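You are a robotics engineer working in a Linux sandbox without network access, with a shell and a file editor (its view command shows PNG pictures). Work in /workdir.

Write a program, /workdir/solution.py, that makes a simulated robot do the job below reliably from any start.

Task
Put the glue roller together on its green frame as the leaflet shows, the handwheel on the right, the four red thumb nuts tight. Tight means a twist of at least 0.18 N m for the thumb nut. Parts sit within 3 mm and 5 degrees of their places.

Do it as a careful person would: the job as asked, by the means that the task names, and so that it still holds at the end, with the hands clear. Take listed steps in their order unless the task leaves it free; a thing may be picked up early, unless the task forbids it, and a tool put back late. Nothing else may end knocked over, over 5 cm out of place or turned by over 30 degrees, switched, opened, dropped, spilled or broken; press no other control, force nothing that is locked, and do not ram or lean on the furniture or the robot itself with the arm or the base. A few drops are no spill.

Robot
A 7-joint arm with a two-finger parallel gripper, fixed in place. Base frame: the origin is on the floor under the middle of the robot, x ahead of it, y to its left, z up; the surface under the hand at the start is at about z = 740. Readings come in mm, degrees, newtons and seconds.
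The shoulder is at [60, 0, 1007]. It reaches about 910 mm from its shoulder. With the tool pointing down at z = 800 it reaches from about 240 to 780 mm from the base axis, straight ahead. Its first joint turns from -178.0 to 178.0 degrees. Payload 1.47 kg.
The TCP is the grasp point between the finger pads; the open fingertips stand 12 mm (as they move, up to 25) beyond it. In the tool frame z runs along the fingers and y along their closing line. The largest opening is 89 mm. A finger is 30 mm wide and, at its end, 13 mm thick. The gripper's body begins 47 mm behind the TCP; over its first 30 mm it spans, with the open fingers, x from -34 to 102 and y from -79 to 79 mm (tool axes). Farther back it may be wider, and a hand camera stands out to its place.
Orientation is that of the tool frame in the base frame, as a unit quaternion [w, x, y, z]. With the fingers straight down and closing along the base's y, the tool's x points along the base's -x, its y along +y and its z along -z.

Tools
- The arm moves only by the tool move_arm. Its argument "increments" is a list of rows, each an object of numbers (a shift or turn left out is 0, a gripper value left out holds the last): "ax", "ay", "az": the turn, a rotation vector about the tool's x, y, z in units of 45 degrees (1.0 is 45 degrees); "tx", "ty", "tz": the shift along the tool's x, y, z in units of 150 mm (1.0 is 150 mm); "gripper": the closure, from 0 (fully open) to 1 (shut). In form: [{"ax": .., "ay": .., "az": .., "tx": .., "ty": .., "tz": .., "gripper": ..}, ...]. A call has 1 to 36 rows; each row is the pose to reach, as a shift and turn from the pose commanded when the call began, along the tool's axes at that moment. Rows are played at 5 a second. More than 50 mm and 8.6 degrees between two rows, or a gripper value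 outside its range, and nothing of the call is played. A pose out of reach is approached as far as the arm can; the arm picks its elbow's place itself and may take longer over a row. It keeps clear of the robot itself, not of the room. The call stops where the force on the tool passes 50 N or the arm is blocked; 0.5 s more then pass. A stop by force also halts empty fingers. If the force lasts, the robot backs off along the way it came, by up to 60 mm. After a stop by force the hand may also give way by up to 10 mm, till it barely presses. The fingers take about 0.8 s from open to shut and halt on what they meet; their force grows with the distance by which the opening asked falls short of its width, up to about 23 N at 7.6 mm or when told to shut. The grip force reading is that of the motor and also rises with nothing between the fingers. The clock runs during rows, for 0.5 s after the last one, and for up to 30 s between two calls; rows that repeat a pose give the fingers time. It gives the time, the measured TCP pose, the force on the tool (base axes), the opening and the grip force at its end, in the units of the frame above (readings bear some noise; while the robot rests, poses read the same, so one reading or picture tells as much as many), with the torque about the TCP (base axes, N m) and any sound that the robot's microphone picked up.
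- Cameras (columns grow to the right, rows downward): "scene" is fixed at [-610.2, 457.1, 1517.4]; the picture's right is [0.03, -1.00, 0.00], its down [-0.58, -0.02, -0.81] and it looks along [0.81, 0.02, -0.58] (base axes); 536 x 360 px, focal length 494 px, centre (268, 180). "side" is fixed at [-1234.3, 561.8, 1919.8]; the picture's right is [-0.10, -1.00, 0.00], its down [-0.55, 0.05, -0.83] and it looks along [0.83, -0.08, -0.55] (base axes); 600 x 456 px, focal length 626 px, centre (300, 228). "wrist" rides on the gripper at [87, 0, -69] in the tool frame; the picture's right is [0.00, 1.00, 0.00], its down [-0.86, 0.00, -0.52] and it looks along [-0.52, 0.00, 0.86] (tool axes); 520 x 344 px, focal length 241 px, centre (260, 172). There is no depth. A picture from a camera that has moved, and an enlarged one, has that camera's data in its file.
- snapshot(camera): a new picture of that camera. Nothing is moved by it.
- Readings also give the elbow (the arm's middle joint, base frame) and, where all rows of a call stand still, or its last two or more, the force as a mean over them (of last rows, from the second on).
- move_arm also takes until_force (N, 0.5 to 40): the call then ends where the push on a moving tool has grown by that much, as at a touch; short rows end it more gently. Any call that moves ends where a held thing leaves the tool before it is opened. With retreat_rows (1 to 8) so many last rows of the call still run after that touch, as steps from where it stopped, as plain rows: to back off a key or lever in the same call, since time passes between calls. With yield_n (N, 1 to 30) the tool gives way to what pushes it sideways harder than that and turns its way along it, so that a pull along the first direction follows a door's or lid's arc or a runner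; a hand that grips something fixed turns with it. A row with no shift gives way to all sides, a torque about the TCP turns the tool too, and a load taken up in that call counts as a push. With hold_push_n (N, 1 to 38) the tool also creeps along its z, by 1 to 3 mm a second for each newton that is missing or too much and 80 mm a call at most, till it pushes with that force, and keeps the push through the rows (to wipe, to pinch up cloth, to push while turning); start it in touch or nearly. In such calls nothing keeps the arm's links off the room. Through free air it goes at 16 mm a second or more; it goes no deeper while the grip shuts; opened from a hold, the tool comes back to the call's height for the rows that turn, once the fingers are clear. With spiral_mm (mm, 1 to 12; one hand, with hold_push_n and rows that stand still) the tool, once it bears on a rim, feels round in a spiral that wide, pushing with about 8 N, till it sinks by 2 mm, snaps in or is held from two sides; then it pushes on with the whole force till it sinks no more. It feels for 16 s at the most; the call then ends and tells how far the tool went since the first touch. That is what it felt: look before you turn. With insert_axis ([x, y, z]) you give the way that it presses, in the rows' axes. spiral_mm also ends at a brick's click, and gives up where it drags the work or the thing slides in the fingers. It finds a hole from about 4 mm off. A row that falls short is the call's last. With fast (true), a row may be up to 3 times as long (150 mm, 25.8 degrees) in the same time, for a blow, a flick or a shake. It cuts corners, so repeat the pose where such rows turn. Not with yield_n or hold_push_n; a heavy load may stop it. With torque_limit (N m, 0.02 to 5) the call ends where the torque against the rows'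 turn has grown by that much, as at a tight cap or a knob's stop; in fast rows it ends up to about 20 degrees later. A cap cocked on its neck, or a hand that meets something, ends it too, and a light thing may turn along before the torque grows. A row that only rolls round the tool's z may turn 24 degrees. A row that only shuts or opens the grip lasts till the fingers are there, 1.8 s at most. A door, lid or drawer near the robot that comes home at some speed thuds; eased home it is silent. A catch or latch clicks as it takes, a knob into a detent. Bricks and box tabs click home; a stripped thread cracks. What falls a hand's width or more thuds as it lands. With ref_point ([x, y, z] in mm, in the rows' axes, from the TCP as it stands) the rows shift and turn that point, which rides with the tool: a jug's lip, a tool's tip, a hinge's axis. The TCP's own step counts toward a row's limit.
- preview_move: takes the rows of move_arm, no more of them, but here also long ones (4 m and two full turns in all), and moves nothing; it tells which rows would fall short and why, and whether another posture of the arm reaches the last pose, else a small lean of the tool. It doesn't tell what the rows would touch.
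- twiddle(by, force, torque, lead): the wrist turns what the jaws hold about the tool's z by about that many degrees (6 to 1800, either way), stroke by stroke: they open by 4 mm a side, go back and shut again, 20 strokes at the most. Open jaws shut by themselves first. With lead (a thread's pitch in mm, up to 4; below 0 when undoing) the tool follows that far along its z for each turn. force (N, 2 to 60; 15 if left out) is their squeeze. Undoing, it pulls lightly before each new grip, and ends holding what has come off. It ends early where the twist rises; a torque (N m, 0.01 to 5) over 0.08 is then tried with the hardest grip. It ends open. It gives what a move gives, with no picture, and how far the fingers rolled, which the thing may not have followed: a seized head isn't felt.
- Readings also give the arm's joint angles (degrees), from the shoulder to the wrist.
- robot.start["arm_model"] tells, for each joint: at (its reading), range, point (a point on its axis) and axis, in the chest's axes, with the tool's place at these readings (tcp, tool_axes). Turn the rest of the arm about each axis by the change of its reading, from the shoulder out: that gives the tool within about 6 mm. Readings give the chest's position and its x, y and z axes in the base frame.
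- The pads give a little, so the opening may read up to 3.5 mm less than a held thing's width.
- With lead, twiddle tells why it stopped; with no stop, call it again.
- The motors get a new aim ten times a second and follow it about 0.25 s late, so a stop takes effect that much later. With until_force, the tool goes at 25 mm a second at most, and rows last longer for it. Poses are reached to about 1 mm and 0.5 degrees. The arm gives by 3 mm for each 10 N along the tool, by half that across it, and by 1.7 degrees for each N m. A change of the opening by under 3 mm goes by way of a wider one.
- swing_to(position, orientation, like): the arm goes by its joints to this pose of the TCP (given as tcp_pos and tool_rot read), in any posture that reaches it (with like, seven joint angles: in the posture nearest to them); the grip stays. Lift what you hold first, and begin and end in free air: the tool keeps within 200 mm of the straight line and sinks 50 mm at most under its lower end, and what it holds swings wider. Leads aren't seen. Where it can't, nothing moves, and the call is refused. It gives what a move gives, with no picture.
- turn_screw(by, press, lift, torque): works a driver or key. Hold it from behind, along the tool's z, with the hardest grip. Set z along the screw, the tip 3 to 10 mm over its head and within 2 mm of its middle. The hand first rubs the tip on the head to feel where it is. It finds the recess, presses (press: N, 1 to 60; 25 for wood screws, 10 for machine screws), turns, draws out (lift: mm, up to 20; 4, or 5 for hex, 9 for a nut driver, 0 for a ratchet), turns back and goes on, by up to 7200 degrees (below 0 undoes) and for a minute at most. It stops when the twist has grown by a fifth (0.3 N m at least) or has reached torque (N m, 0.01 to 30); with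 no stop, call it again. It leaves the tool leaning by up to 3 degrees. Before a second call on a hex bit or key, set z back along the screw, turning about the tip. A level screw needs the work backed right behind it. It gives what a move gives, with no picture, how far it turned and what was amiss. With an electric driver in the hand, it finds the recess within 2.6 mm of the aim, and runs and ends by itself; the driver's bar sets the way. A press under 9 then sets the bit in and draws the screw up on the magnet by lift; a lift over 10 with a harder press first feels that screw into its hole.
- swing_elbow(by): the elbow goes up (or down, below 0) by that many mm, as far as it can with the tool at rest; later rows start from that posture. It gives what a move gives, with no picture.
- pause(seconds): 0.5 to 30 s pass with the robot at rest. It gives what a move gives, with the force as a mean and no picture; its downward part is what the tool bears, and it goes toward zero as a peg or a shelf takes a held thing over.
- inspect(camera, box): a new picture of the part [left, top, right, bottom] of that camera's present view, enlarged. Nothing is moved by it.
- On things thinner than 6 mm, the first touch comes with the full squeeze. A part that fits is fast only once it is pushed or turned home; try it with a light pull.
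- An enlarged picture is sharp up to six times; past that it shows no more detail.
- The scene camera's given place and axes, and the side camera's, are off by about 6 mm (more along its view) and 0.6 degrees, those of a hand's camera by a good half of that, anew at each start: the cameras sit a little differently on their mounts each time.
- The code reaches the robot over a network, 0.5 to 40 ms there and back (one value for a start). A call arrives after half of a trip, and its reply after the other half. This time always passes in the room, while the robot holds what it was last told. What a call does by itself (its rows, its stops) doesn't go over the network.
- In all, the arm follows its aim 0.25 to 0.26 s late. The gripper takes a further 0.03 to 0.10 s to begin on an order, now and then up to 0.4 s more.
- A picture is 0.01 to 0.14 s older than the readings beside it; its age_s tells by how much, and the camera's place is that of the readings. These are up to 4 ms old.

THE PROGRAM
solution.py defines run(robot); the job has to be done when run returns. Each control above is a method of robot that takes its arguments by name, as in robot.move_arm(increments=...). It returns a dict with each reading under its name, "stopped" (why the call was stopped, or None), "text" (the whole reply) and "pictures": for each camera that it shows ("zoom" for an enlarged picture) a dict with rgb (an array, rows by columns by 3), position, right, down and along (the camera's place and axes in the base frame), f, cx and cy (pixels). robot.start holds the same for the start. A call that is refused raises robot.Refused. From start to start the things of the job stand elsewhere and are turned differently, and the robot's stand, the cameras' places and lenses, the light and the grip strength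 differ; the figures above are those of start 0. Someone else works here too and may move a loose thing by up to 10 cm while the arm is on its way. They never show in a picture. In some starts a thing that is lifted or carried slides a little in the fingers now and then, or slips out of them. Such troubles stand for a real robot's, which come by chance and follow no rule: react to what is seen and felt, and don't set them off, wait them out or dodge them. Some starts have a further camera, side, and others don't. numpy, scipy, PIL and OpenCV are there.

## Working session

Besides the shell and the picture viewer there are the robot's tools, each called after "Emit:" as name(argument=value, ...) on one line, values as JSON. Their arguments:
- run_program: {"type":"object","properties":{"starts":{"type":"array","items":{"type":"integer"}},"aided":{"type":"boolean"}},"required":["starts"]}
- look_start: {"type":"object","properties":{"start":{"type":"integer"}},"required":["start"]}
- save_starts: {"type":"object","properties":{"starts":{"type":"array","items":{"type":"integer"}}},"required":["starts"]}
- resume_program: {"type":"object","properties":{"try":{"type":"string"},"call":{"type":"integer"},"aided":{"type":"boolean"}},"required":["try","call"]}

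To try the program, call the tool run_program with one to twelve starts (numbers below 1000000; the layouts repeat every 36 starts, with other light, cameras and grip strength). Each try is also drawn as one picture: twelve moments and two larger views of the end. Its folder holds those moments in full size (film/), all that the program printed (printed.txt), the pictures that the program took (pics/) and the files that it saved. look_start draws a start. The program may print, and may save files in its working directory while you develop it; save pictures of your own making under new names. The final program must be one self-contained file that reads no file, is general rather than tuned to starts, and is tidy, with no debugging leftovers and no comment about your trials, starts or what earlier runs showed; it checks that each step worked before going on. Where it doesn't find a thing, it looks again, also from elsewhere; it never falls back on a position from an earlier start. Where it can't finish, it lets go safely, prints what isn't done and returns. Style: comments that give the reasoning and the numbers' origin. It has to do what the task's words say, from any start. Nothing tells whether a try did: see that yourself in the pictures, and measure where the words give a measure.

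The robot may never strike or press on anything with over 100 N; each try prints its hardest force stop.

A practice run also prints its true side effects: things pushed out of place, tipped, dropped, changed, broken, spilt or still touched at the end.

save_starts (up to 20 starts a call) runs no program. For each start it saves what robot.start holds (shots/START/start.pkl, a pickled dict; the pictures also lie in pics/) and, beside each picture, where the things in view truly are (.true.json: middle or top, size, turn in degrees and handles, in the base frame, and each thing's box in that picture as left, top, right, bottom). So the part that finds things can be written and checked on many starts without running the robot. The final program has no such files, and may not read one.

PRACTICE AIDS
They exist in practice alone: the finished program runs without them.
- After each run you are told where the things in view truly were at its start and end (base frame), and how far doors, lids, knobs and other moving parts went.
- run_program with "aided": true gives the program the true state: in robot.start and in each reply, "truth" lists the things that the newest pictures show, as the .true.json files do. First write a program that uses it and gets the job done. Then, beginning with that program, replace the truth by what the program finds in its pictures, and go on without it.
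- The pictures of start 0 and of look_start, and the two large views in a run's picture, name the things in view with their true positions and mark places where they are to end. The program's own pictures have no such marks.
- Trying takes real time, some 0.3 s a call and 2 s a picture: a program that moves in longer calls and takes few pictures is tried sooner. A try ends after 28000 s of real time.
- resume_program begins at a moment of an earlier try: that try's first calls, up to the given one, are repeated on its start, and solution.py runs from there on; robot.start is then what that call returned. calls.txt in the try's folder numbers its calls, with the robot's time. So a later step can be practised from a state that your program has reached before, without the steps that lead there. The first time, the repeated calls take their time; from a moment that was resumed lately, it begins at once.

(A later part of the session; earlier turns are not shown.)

```bash
cd /workdir && ls && wc -l src/*.py dev/*.py && cat build.sh
```

```text
__pycache__
build.sh
dev
pics
runs
shots
solution.py
src
start0
  162 src/10_geometry.py
  171 src/20_models.py
  272 src/30_vision.py
  131 src/40_arm.py
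  229 src/50_world.py
  101 src/60_hand.py
  177 src/65_survey.py
  124 src/70_skills.py
   20 dev/dtest.py
   23 dev/e1.py
   31 dev/e2.py
   17 dev/e3.py
   41 dev/e4.py
   13 dev/e5.py
   10 dev/e6.py
   21 dev/e7.py
    8 dev/e8.py
    5 dev/e9.py
   65 dev/explib.py
  108 dev/geo.py
   33 dev/hook.py
   14 dev/mont.py
    4 dev/mv.py
   27 dev/off.py
   68 dev/pfit.py
   20 dev/ptest.py
   15 dev/tri.py
 1910 total
#!/bin/bash
# usage: build.sh [dev files...]  -> solution.py
cd /workdir; cat src/*.py "$@" > solution.py; python3 -m py_compile solution.py
```

```bash
cd /workdir && cat src/10_geometry.py src/20_models.py
```

```text
import itertools
from functools import lru_cache, reduce

import cv2
import numpy as np
from numpy.linalg import inv, norm
from scipy.ndimage import binary_opening, gaussian_filter1d, median_filter
from scipy.spatial.transform import Rotation


class Trouble(Exception):
    """A step did not work out; the text says what was seen or felt."""


# ---------------------------------------------------------------- geometry
# Poses are 4 x 4 matrices; lengths are in mm and angles in degrees.

UP = np.array([0, 0, 1.])


def pose(shift=(0, 0, 0), turn=(0, 0, 0)):
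    T = np.eye(4)
    T[:3, :3] = Rotation.from_rotvec(turn, degrees=True).as_matrix()
    T[:3, 3] = shift
    return T


def spin(axis, angle):
    return pose(turn=np.eye(3)[axis] * angle)


def raised(T, dz):
    return pose((0, 0, dz)) @ T


def turn_of(T):
    return Rotation.from_matrix(T[:3, :3]).as_rotvec(degrees=True)


def place(T, points):
    return np.asarray(points, float) @ T[:3, :3].T + T[:3, 3]


def wrap(angle):
    return (angle + 180) % 360 - 180


def bearing(v):
    return np.degrees(np.arctan2(v[1], v[0]))


def ring(centre, radius, n):
    a = np.arange(n) * 2 * np.pi / n
    return np.c_[np.cos(a), np.sin(a)] * radius + centre


class Prism:
    """A convex outline drawn out along one axis. The lengthwise edges of a
    round one show only where they form its silhouette."""

    def __init__(self, outline, span, axis=2, round_=False):
        outline, n = np.array(outline, float), len(outline)
        order = np.roll([0, 1, 2], axis + 1)
        self.corners = np.vstack([np.c_[outline, np.full(n, z)] for z in sorted(span)])[:, order]
        e = np.roll(outline, -1, 0) - outline
        sides = np.c_[e[:, 1], -e[:, 0], np.zeros(n)] / norm(e, axis=1)[:, None]
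        self.normals = np.vstack([sides, [[0, 0, -1], [0, 0, 1]]])[:, order]
        self.offsets = (self.corners @ self.normals.T).max(0)
        self.edges = []  # two corners, two faces, silhouette only
        for i in range(n):
            j = (i + 1) % n
            self.edges += [(i, j, i, n, False), (i + n, j + n, i, n + 1, False),
                           (j, j + n, i, j, round_)]


def spans(*sizes):
    """Each size is a (from, to) pair, or a half width about zero."""
    return np.array([sorted(s) if np.ndim(s) else (-s, s) for s in sizes], float)


def box(x, y, z):
    (x0, x1), (y0, y1), span = spans(x, y, z)
    return Prism([(x0, y0), (x1, y0), (x1, y1), (x0, y1)], span)


def rod(centre, radius, span, axis=2, sides=None):
    return Prism(ring(centre, radius, sides or (32 if radius > 10 else 16)), span, axis, True)


class Shape:
    """Convex solids joined into one body, with points along its edges to
    match pictures and points all over it to keep clear of."""

    def __init__(self, solids, holes=(), step=2.0):
        self.solids = solids
        self.normals = np.vstack([s.normals for s in solids])
        self.offsets = np.concatenate([s.offsets for s in solids])
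        self.first = np.cumsum([0] + [len(s.offsets) for s in solids[:-1]])
        corners = np.vstack([s.corners for s in solids])
        self.low, self.high = corners.min(0), corners.max(0)
        self.middle = (self.low + self.high) / 2
        self.corners = np.array(list(itertools.product(*zip(self.low, self.high))))
        rows = []
        for s in solids:
            for i, j, f, g, round_ in s.edges:
                a, e = s.corners[i], s.corners[j] - s.corners[i]
                n = max(1, int(norm(e) / step))
                rows += [[*(a + e * (k + .5) / n), *(e / norm(e)), *s.normals[f], *s.normals[g], round_]
                         for k in range(n)]
        rows = np.array(rows)
        P, n1, n2 = rows[:, :3], rows[:, 6:9], rows[:, 9:12]
        # Where solids meet flush, their edges are none of the body's. Of the
        # three quadrants round an edge, none (ridge) or two (groove) are filled.
        filled = sum(self.contains(P + .05 * d).astype(int) for d in (n1 - 1.5 * n2, n2 - 1.5 * n1, n1 + n2))
        square = np.abs((n1 * n2).sum(1)) < .2
        groove = square & (filled == 2)
        keep = groove | np.where(square, filled == 0, ~self.contains(P + .05 * (n1 + n2)))
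        rims = [[x + r * c, y + r * s, z, -s, c, 0, 0, 0, up, 0, 0, up, False]
                for x, y, z, r, up in holes for c, s in ring((0, 0), 1, 20)]
        rows = np.vstack([rows[keep], np.reshape(rims, (-1, 13))])
        self.points, self.tangents = rows[:, :3], rows[:, 3:6]
        self.n1, self.n2, self.round = rows[:, 6:9], rows[:, 9:12], rows[:, 12] > 0
        self.groove = np.r_[groove[keep], np.zeros(len(rims), bool)]
        self.skin = self._skin(max(3.0, step))

    def _skin(self, step):
        """Points on the faces, one to a cell of the given size."""
        found = [self.points]
        for s in self.solids:
            low, high = s.corners.min(0), s.corners.max(0)
            axes = [np.linspace(a, b, int((b - a) / step) + 2) for a, b in zip(low, high)]
            grid = np.stack(np.meshgrid(*axes), -1).reshape(-1, 3)
            depth = (grid @ s.normals.T - s.offsets).max(1)
            found.append(grid[(depth < .01) & (depth > -step / 2)])
        found = np.vstack(found)
        return found[np.unique(np.round(found / step), axis=0, return_index=True)[1]]

    def distance(self, points):
        """About how far each point is outside the body; below 0 inside."""
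        return np.maximum.reduceat(points @ self.normals.T - self.offsets, self.first, axis=1).min(1)

    def contains(self, points):
        return self.distance(points) < 0

    def hides(self, eye, points):
        """Which points lie behind the body, seen from eye."""
        length = norm(points - eye, axis=1)[:, None]
        slope = ((points - eye) / length) @ self.normals.T
        slope[np.abs(slope) < 1e-9] = 1e-9
        t = (self.offsets - .02 - self.normals @ eye) / slope
        enter = np.maximum.reduceat(np.where(slope < 0, t, 0), self.first, axis=1)
        leave = np.minimum.reduceat(np.where(slope > 0, t, 1e9), self.first, axis=1)
        return ((enter < leave) & (enter < length - .4)).any(1)

    def edges_seen(self, eye, most):
        """Up to `most` of the edge points that show from eye."""
        f1, f2 = [(n * (eye - self.points)).sum(1) > 0 for n in (self.n1, self.n2)]
        i = np.flatnonzero(np.where(self.round, f1 != f2, f1 | f2 | self.groove))
        i = i[::len(i) // most + 1]
        return i[~self.hides(eye, self.points[i])]


# ---------------------------------------------------------------- the things
# Sizes were measured in close-up pictures. A standing thing's origin is the
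# middle of its underside; a roller's is the middle of its barrel. The frame's
# x runs to the right as seen from its label, its y to the back.

SIDES = (-1, 1)


def frame_shape():
    solids = [box(108, (-112, 56), (0, 12))]
    for a in SIDES:
        solids += [box((79 * a, 91 * a), 47, (12, 29)),                          # sill
                   rod((42 * a, -80), 8, (12, 64)), rod((42 * a, -80), 9, (64, 66)),
                   rod((42 * a, -80), 3.8, (66, 71.5)),                          # column, cap and pin
                   box((69 * a, 74 * a), 12, (12, 17)),                          # trough's end stop
                   box((72 * a, 79 * a), (21, 25.2), (41, 67)),                  # wiper's slot
                   box((72 * a, 79 * a), (31.8, 36), (41, 67))]
        for b in SIDES:
            solids += [box((79.1 * a, 90.9 * a), (12.5 * b, 47 * b), (29, 144)),  # post
                       rod((85 * a, 33 * b), 3, (144, 169)),                     # stud
                       box((37 * a, 53 * a), (30 * b, 34.6 * b), (12, 17))]      # trough's side stop
    return Shape(solids, step=3)


def block_shape(height, notch_below, notch_above):
    """H in plan, to slide between two posts; a notch takes a roller's shaft."""
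    low, high = 5.5 * notch_below, height - 5.5 * notch_above
    solids = [box(6.5, 11.9, (low, high))]
    for a in SIDES:
        solids.append(box((6.5 * a, 9.8 * a), 16.9, (low, high)))
        for span in [(0, low)] * notch_below + [(high, height)] * notch_above:
            solids.append(box(6.5, (6.5 * a, 11.9 * a), span))
            solids += [box((6.5 * b, 9.8 * b), (6.5 * a, 16.9 * a), span) for b in SIDES]
    return Shape(solids, step=1.5)


def roller_shape(wheel):
    solids = [rod((0, 0), 22, (-55.5, 55.5), 0), rod((0, 0), 5, (-101, 112 if wheel else 101), 0)]
    solids += [rod((0, 0), 8, (63.2 * a, 73.1 * a), 0) for a in SIDES]
    return Shape(solids + [rod((0, 0), 25.6, (111.7, 125), 0)] * wheel, step=2.5)


def trough_shape():
    walls = [s for a in SIDES for s in (box(67.7, (26.9 * a, 28.7 * a), (2, 28)),
                                        box((65.9 * a, 67.7 * a), 26.9, (2, 28)))]
    return Shape([box(67.7, 28.7, (0, 2))] + walls, step=2.5)


def drilled(solids, spots, radius, thickness):
    holes = [(x, y, z, radius, up) for x, y in spots for z, up in ((0, -1), (thickness, 1))]
    return Shape(solids, holes)


def rest_shape(x, y, rail_x, rail_y, rail_top):
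    rails = [box(rail_x, (rail_y[0] * a, rail_y[1] * a), (7.7, rail_top)) for a in SIDES]
    return Shape([box(x, y, (0, 7.7))] + rails, step=3)


def cradle_shape():
    forks = [box((80 * a, 90 * a), 14, (7.7, 33)) for a in SIDES]
    forks += [box((80 * a, 90 * a), (6 * b, 14 * b), (33, 41)) for a in SIDES for b in SIDES]
    return Shape([box(100, 26, (0, 7.7))] + forks, step=3)


class Kind:
    """What is known of one sort of thing.
    handles: pairs of faces to grip, each as (pose, width, half length, heights);
        the fingers close along that pose's y
    period: the turn about its z after which it looks the same
    two_way: it is the same upside down
    rests: heights above the bench at which its origin is to be expected
    balance: the x of its centre of mass"""

    def __init__(self, name, count, colour, shape, handles=(), period=180, two_way=False, rests=(0,), balance=0):
        self.name, self.count, self.colour, self.shape, self.handles = name, count, colour, shape, handles
        self.period, self.rests = period, rests
        self.centre = np.array([balance, 0, shape.middle[2]])
        self.radius = norm((shape.high - shape.low)[:2]) / 2
        self.symmetries = [spin(2, a) for a in range(0, 360, period)]
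        if two_way:
            over = pose(shape.middle) @ spin(0, 180) @ pose(-shape.middle)
            self.symmetries += [S @ over for S in self.symmetries]

    def postures(self, tumbled=False):
        """How the thing is laid out or, once tumbled, the other sides it can
        lie on: its turn and its height above the bench."""
        if not tumbled:
            return [pose((0, 0, z)) for z in self.rests]
        found, ups = [], [] if self.rests[0] else [UP]
        for turn in ((0, 0, 0), (180, 0, 0), (90, 0, 0), (-90, 0, 0), (0, 90, 0), (0, -90, 0)):
            R = pose(turn=turn) @ spin(2, 15 * (self.period == 30))  # a nut lies on a flat
            if all(norm(S[:3, :3] @ R[2, :3] - up) > .3 for S in self.symmetries for up in ups):
                ups.append(R[2, :3])
                middle, skin = place(R, self.shape.middle), place(R, self.shape.skin)
                found.append(pose((-middle[0], -middle[1], -skin[:, 2].min())) @ R)
        return found


def block_kind(name, colour, height, notch_below, notch_above):
    heights = (2 * notch_below, height - 2 * notch_above)
    return Kind(name, 2, colour, block_shape(height, notch_below, notch_above),
                [(ALONG_X, 20, 17, heights), (ALONG_Y, 34, 10, (0, height))],
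                two_way=notch_below and notch_above)


ALONG_X, ALONG_Y = spin(2, 90), np.eye(4)
BARREL = [(ALONG_Y, 44, 55.5, (0, 0))]
FRAME = Kind("frame", 1, "green", frame_shape(), period=360)
BRASS = block_kind("brass bearing block", "brass", 20, False, True)
SPACER = block_kind("white spacer block", "metal", 74, True, True)
BLACK = block_kind("black bearing block", "black", 22, True, False)
TROUGH = Kind("glue trough", 1, "metal", trough_shape(),
              [(ALONG_Y, 58, 68, (0, 28))] + [(pose((0, 28 * a, 0)), 2, 64, (4, 28)) for a in SIDES])
STEEL = Kind("steel glue roller", 1, "steel", roller_shape(True), BARREL, period=360, rests=(38,), balance=12)
RUBBER = Kind("rubber roller", 1, "black", roller_shape(False), BARREL, rests=(38,))
FEED = Kind("feed table", 1, "metal", drilled(
    [box(65.6, 26.9, (0, 6))] + [box((54.5 * a, 65.6 * a), 26.9, (6, 20)) for a in SIDES],
    [(-42, 0), (42, 0)], 4.7, 6), [(ALONG_Y, 54, 66, (0, 6))], rests=(12,))
WIPER = Kind("orange wiper bar", 1, "orange", Shape([box(78, 2.8, (0, 34))]),
             [(ALONG_Y, 6, 78, (0, 34))], two_way=True, rests=(8,))
BRIDGE = Kind("bridge bar", 2, "metal", drilled([box(9.9, 46.9, (0, 9))], [(0, -33), (0, 33)], 4.05, 9),
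              [(ALONG_X, 20, 47, (0, 9))], two_way=True, rests=(16.7,))
NUT = Kind("thumb nut", 4, "red",
           Shape([rod((0, 0), 13.55, (5, 17), sides=12), rod((0, 0), 6, (0, 5))],
                 [(0, 0, 17, 3.35, 1), (0, 0, 0, 3.35, -1)], step=1.5),
           [(spin(2, a), 26.2, 3.5, (5, 17)) for a in range(15, 180, 30)], period=30)
PARTS = [BRASS, TROUGH, STEEL, FEED, WIPER, SPACER, RUBBER, BLACK, BRIDGE, NUT]
WOODEN_RESTS = [Kind("roller cradle", 2, "wood", cradle_shape()),
                Kind("wiper stand", 1, "wood", rest_shape(70, 18, 50, (3, 10), 15)),
                Kind("bridge rest", 1, "wood", rest_shape(50, 52, 42, (16, 24), 16.7)),
                Kind("feed table rest", 1, "wood", rest_shape(40, 70, 30, (21, 29), 16.5))]

# ---------------------------------------------------------------- the hand

OPENING = 88.8
CAMERA = pose((87, 0, -69)) @ spin(1, -31.2) @ spin(2, 90)  # in the tool frame
FOCAL = 241


def tip_depth(gap):
    """How far the fingertips stand beyond the TCP: they swing on 51 mm links."""
    return np.sqrt(51 ** 2 - (gap / 2 - 9) ** 2) - 25.7


def finger_boxes(gap, play=0):
    """The room that the fingers take as they open from gap by play a side."""
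    tip, inner, outer = max(tip_depth(gap), tip_depth(gap + 2 * play)), gap / 2, gap / 2 + play
    return [b for a in SIDES for b in (
        spans(15.5, (inner * a, (outer + 8.5) * a), (tip - 41, tip)),            # pad and its plate
        spans(7.5, (inner * a, (outer + 15) * a), (tip - 45, tip - 8)),          # backing
        spans(14, (min(inner + 5, 22) * a, (outer + 20) * a), (-50, tip - 41)),  # link
        spans(10, (inner * a, (outer + 36) * a), (-60, tip - 46)))]              # heel


BODY_BOXES = [spans(25.5, 51, (-75, -46.5)), spans(29, 53, (-100, -72)), spans(40, 55, (-260, -100)),
              spans(7, 87, (-92, -43)),                                          # outer knuckles
              spans((72, 111), 19, (-102, -62)), spans((25, 85), 8, (-135, -92)),  # camera, its arm
              spans((-56, -28), 22, (-130, -80))]                                # cable box


@lru_cache(None)
def hand_boxes(gap, play=0):
    return np.array(finger_boxes(gap, play) + BODY_BOXES)


@lru_cache(16)
def fingers_shape(gap):
    """The fingers as the wrist camera sees them, with a millimetre to spare."""
    return Shape([box(*(b + [-1, 1])) for b in finger_boxes(gap)], step=20)
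```

```bash
cd /workdir && cat src/30_vision.py
```

```text
# ---------------------------------------------------------------- pictures

BENCH_RGB = np.array([100., 124., 157.])  # the bench's blue when grey things look grey
DIRECTIONS = 8                            # of edges, over half a turn


def ramp(x, zero, one):
    return np.clip((x - zero) / (one - zero), 0, 1)


def colour_share(rgb, colour):
    """0 to 1: how well balanced colours fit a paint. Ratios of the channels
    hold in shade and glare; brightness only parts black from metal."""
    r, g, b = np.moveaxis(np.log(rgb + 6), -1, 0)
    warm, yellow, light = r - g, g - b, rgb.mean(-1)
    grey = ramp(warm + yellow, -.3, -.2) * ramp(warm + yellow, .42, .3) * ramp(warm - yellow, -.2, -.12)
    return {
        "bench": lambda: (ramp(warm + yellow, -.2, -.3) * ramp(warm + yellow, -.9, -.75)
                          * ramp(yellow, -.08, -.14) * ramp(light, 25, 40)),
        "green": lambda: ramp(warm, -.06, -.12) * ramp(yellow, -.14, -.07),
        "red": lambda: ramp(warm - yellow, .3, .5),
        "orange": lambda: ramp(warm, .25, .4) * ramp(yellow, .2, .35),
        "brass": lambda: ramp(yellow, .25, .45) * ramp(yellow - 1.6 * warm, 0, .15),
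        "wood": lambda: ramp(yellow, .15, .25) * ramp(warm, .08, .15) * ramp(warm, .6, .5),
        "metal": lambda: grey * ramp(light, 45, 70),
        "steel": lambda: grey * ramp(light, 20, 40),
        "black": lambda: grey * ramp(light, 125, 95),
    }[colour]()


class View:
    """One picture, with the camera's pose and colours balanced on the bench."""

    def __init__(self, picture, mount=np.eye(4), fingers=None, balance=None):
        u, _, vt = np.linalg.svd(np.c_[picture["right"], picture["down"], picture["along"]])
        self.given = pose(picture["position"])
        self.given[:3, :3] = u @ vt
        self.T = self.given @ mount
        self.f = picture["f"]
        self.centre = np.array([picture["cx"], picture["cy"]]) - .5
        self.fingers = [fingers] if fingers else []
        rgb = picture["rgb"].astype(np.float32)
        self.size = np.array(rgb.shape[1::-1])
        self.balance = self._balance(rgb, balance)
        self.rgb = (rgb * self.balance).astype(np.float32)
        self.maps = {}

    @staticmethod
    def _balance(rgb, known):
        pixels = rgb[::3, ::3].reshape(-1, 3)
        r, g, b = pixels.T
        blue = pixels[(b > 1.15 * r) & (b > 1.06 * g) & (b < 1.9 * r) & (g > 1.03 * r) & (b > 50)]
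        if len(blue) < .04 * len(pixels):
            return np.ones(3) if known is None else known
        return BENCH_RGB / np.median(blue, axis=0)

    @property
    def eye(self):
        return self.T[:3, 3]

    def project(self, points):
        q = (points - self.eye) @ self.T[:3, :3]
        return q[..., :2] / np.maximum(q[..., 2:], 1) * self.f + self.centre

    def on_level(self, uv, z):
        """Where the rays through these pixels meet the height z."""
        uv = (np.asarray(uv, float) - self.centre) / self.f
        rays = np.concatenate([uv, np.ones_like(uv[..., :1])], -1) @ self.T[:3, :3].T
        return self.eye + rays * (z - self.eye[2]) / np.minimum(rays[..., 2:], -.2)

    def pixel(self, point):
        """The size of a pixel at that point, in mm."""
        return (point - self.eye) @ self.T[:3, 2] / self.f

    def shows(self, points, others=()):
        uv = self.project(points)
        clear = ((uv > 3) & (uv < self.size - 4)).all(1)
        for shape, T in self.fingers + list(others):
            if clear.any() and self._may_hide(shape, T, points[clear]):
                back = inv(T)
                clear[clear] = ~shape.hides(place(back, self.eye), place(back, points[clear]))
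        return clear

    def _may_hide(self, shape, T, points):
        a, b = self.project(place(T, shape.corners)), self.project(points)
        return (a.min(0) < b.max(0)).all() and (b.min(0) < a.max(0)).all()

    def sample(self, uv):
        uv = np.asarray(uv, np.float32)
        return cv2.remap(self.rgb, uv[..., 0], uv[..., 1], cv2.INTER_LINEAR, borderMode=cv2.BORDER_REPLICATE)

    def match_edges(self, shape, T, reach, others, most=450):
        """For the shape's visible edge points: the point, the edge's normal in
        the picture, the offset along it to the likeliest edge, its contrast,
        and whether the point lies on the shape's outline."""
        eye = place(inv(T), self.eye)
        i = shape.edges_seen(eye, most)
        points = place(T, shape.points[i])
        uv = self.project(points)
        tangent = self.project(points + shape.tangents[i] @ T[:3, :3].T) - uv
        length = norm(tangent, axis=1)
        keep = self.shows(points, others) & (length * self.pixel(T[:3, 3]) > .25)  # not seen end on
        if keep.sum() < 8:
            return None
        i, points, uv, tangent = i[keep], points[keep], uv[keep], tangent[keep] / length[keep, None]
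        normal = tangent[:, ::-1] * [1, -1]
        steps = np.arange(-int(2 * reach) - 5, int(2 * reach) + 6) / 2
        line = uv[:, None] + steps[:, None] * normal[:, None]
        profile = sum(self.sample(line + k * tangent[:, None]) for k in (-1.5, 0, 1.5)) / 3
        slope = 2 * norm(gaussian_filter1d(profile, 1.4, axis=1, order=1, mode="nearest"), axis=2)
        left, mid, right, steps = slope[:, :-2], slope[:, 1:-1], slope[:, 2:], steps[1:-1]
        peak = (mid >= left) & (mid > right) & (np.abs(steps) <= reach)
        best = np.arange(len(uv)), np.argmax(peak * mid / (mid + 8) * np.exp(-(steps / reach) ** 2), axis=1)
        a, b, c = left[best], mid[best], right[best]
        offset = steps[best[1]] + np.clip((a - c) / np.minimum(a - 2 * b + c, -1e-6), -1, 1) / 4
        f1, f2 = [(n[i] * (eye - shape.points[i])).sum(1) > 0 for n in (shape.n1, shape.n2)]
        return points, normal, offset, b * peak[best], f1 != f2

    def silhouettes(self, bodies):
        mask = np.zeros(self.size[::-1], np.uint8)
        for shape, T in bodies:
            for solid in shape.solids:
                cv2.fillConvexPoly(mask, cv2.convexHull(self.project(place(T, solid.corners)).astype(np.int32)), 1)
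        return mask

    def level_map(self, z, cell):
        """The picture laid flat on the height z: the first cell's place, each
        cell's pixel, its colour, whether it shows, and edge strength by direction."""
        if (z, cell) not in self.maps:
            corners = self.on_level(np.array([[0, 0], [0, 1], [1, 0], [1, 1]]) * self.size, z)[:, :2]
            low = np.maximum(corners.min(0), self.eye[:2] - 600)
            high = np.minimum(corners.max(0), self.eye[:2] + 600)
            x, y = np.meshgrid(*[np.arange(a, b, cell) for a, b in zip(low, high)])
            uv = self.project(np.dstack([x, y, np.full_like(x, z)])).astype(np.float32)
            valid = cv2.remap(1 - self.silhouettes(self.fingers), uv, None, cv2.INTER_NEAREST) > 0
            rgb = cv2.GaussianBlur(self.sample(uv), (0, 0), .7)
            gx, gy = [cv2.Sobel(rgb, -1, *d, scale=1 / 8) for d in ((1, 0), (0, 1))]
            across = [np.sqrt((gx * np.float32(c) + gy * np.float32(s)) ** 2 @ np.ones(3, np.float32))
                      for c, s in ring((0, 0), 1, 2 * DIRECTIONS)[:DIRECTIONS]]
            edges = []
            for k in range(DIRECTIONS):  # an edge changes across its direction, not along it
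                e = np.maximum(across[k - DIRECTIONS // 2] - 1.5 * across[k], 0) * valid
                edges.append(cv2.GaussianBlur(e / (e + 5), (0, 0), .8).astype(np.float16))
            self.maps[z, cell] = low, uv, rgb, valid, np.array(edges)
        return self.maps[z, cell]


# ---------------------------------------------------------------- fitting models

# How far a pose may be from its first guess: mm along and degrees about x, y, z.
STANDING = (20, 20, .05, .05, .05, 20)
TUMBLED = (20, 20, 15, 12, 12, 20)


def fit(shape, T, views, reaches, spread=STANDING, others=(), axes=np.eye(3), mount=None):
    """Moves a shape until its edges lie on those in the pictures, searching
    less far (mm) each round. With a mount, the camera's seat on the hand is
    fitted too and returned as well."""
    spread = np.r_[spread, [] if mount is None else [3, 3, 3, .4, .4, .4]]
    scale = np.resize([1, 1, 1, *[np.pi / 180] * 3], len(spread))
    total = np.zeros(len(spread))
    for reach in reaches:
        middle = place(T, shape.middle)
        slopes, misses, weights, widths = [], [], [], []
        for view in views:
            pixels = np.clip(reach / max(view.pixel(middle), .01), 2, 30)
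            found = view.match_edges(shape, T, pixels, others)
            if found is None:
                continue
            points, normal, offset, contrast, _ = found
            q = (points - view.eye) @ view.T[:3, :3]
            g = np.c_[normal, -(normal * q[:, :2]).sum(1) / q[:, 2]] * view.f / q[:, 2:]
            h = g @ view.T[:3, :3].T
            slope = np.c_[h @ axes, np.cross(points - middle, h) @ axes, -g, -np.cross(q, g)]
            slopes.append(slope[:, :len(spread)] * scale)
            misses.append(offset)
            # Neighbouring points err alike: a picture counts as about 100 good ones.
            weights.append(contrast / (contrast + 6) * (contrast > 1) * min(1, 100 / len(q)))
            widths.append(np.full(len(q), pixels / 3))
        if not slopes:
            break
        J, miss, weight, width = map(np.concatenate, (slopes, misses, weights, widths))
        step = np.zeros(len(spread))
        for _ in range(6):
            w = weight / (1 + ((miss - J @ step) / width) ** 2) ** 2 / np.maximum(width, 1)
            step = np.linalg.solve(J.T @ (J * w[:, None]) + np.diag(spread ** -2.),
                                   J.T @ (w * miss) - total / spread ** 2)
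        total += step
        T = pose(middle + axes @ step[:3], axes @ step[3:6]) @ pose(-middle) @ T
        if mount is not None:
            mount = mount @ pose(step[6:9], step[9:])
            for view in views:
                view.T = view.given @ mount
    return T if mount is None else (T, mount)


def agreement(kind, T, views, others=()):
    """0 to 1: the share of a thing's outline found in the pictures, times the
    share of its surface that has its colour. None if too little of it shows."""
    shape, edges, paint, shown = kind.shape, [], [], 0
    skin = shape.skin[::len(shape.skin) // 400 + 1]
    for view in views:
        facing = place(T, skin[~shape.hides(place(inv(T), view.eye), skin)])
        clear = view.shows(facing, others)
        slack = max(1., .4 / max(view.pixel(T[:3, 3]), .01))
        found = view.match_edges(shape, T, 2.5 * slack, others) if clear.sum() > 8 else None
        if found is None:
            continue
        _, _, offset, contrast, outline = found
        edges += list((ramp(np.abs(offset), 1.5 * slack, .6 * slack) * ramp(contrast, 1, 3))[outline])
        rgb = view.sample(view.project(facing[clear])[None])[0]
        paint += list(colour_share(rgb, kind.colour))
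        shown = max(shown, clear.mean())
    if shown < .2 or not edges:
        return None
    return np.mean(edges) * ramp(np.mean(paint), .1, .55)


def guesses(kind, rest, view, level, allowed, known, most=4):
    """Likely poses of a thing that lies as `rest` does (its turn and height
    above the bench), at any allowed place and heading in one picture from
    above. `known` masks the pixels of things already found."""
    shape = kind.shape
    above = place(inv(rest), (0, 1, 5000))
    points = place(rest, shape.points)
    radius = norm(points[:, :2], axis=1).max()
    cell = 1. if radius < 55 else 2.
    low, uv, rgb, valid, edges = view.level_map(level, cell)
    known = cv2.remap(known, uv, None, cv2.INTER_NEAREST) > 0
    # Parts lie on the wooden rests, so what they cover may well be wood.
    paint = np.where(known, np.float32(.5 * (kind.colour == "wood")), colour_share(rgb, kind.colour)) * valid

    i = shape.edges_seen(above, 10000)
    upward = np.maximum(shape.n1[i] @ rest[2, :3], shape.n2[i] @ rest[2, :3]) > .3
    tangent = shape.tangents[i] @ rest[:3, :3].T
    keep = np.flatnonzero((upward | shape.round[i]) & (np.abs(tangent[:, 2]) < .7))
    keep = keep[np.linspace(0, len(keep) - 1, 70).astype(int)]
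    rim, rim_angle = points[i][keep], np.degrees(np.arctan2(tangent[keep, 1], tangent[keep, 0]))
    top = shape.skin[~shape.hides(above, shape.skin)]
    top = place(rest, top[np.linspace(0, len(top) - 1, 24).astype(int)]) * [.85, .85, 1]

    # Only places that have the thing's colour about them are tried.
    height = np.median(top[:, 2])
    eye_height = view.eye[2] - level
    row, col = 2 * np.argwhere(cv2.blur(paint, (11, 11))[::2, ::2] > .4).T
    spots = (low + np.c_[col, row] * cell - view.eye[:2]) * (1 - height / eye_height)
    spots = spots[allowed(spots + view.eye[:2])].astype(np.float32)

    def cells(spots, model):
        flat = (spots[:, None] + model[:, :2]) * (eye_height / (eye_height - model[:, 2:])) + view.eye[:2]
        col, row = np.moveaxis(np.round((flat - low) / cell).astype(int), -1, 0)
        return np.clip(row, 0, len(paint) - 1), np.clip(col, 0, paint.shape[1] - 1)

    found = []
    period = kind.period if abs(rest[2, 2]) > .9 else 360
    for heading in np.linspace(0, period, int(np.radians(period) * radius / (2.5 * cell)) + 1, endpoint=False):
        turn = spin(2, heading)
        share = paint[cells(spots, place(turn, top))].mean(1)
        near = np.flatnonzero(share > .4)
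        direction = np.round((rim_angle + heading) * DIRECTIONS / 180).astype(int) % DIRECTIONS
        score = edges[(direction, *cells(spots[near], place(turn, rim)))].mean(1, dtype=np.float32)
        score *= ramp(share[near], 0, .7)
        found += [(score[k], heading, spots[near[k]] + view.eye[:2]) for k in np.argsort(-score)[:30]]
    best = []
    for score, heading, spot in sorted(found, key=lambda f: -f[0]):
        if score < .12 or len(best) == most:
            break
        if all(norm(spot - T[:2, 3]) > 15 for _, T in best):
            best.append((score, pose((*spot, level), (0, 0, heading)) @ rest))
    return best
```

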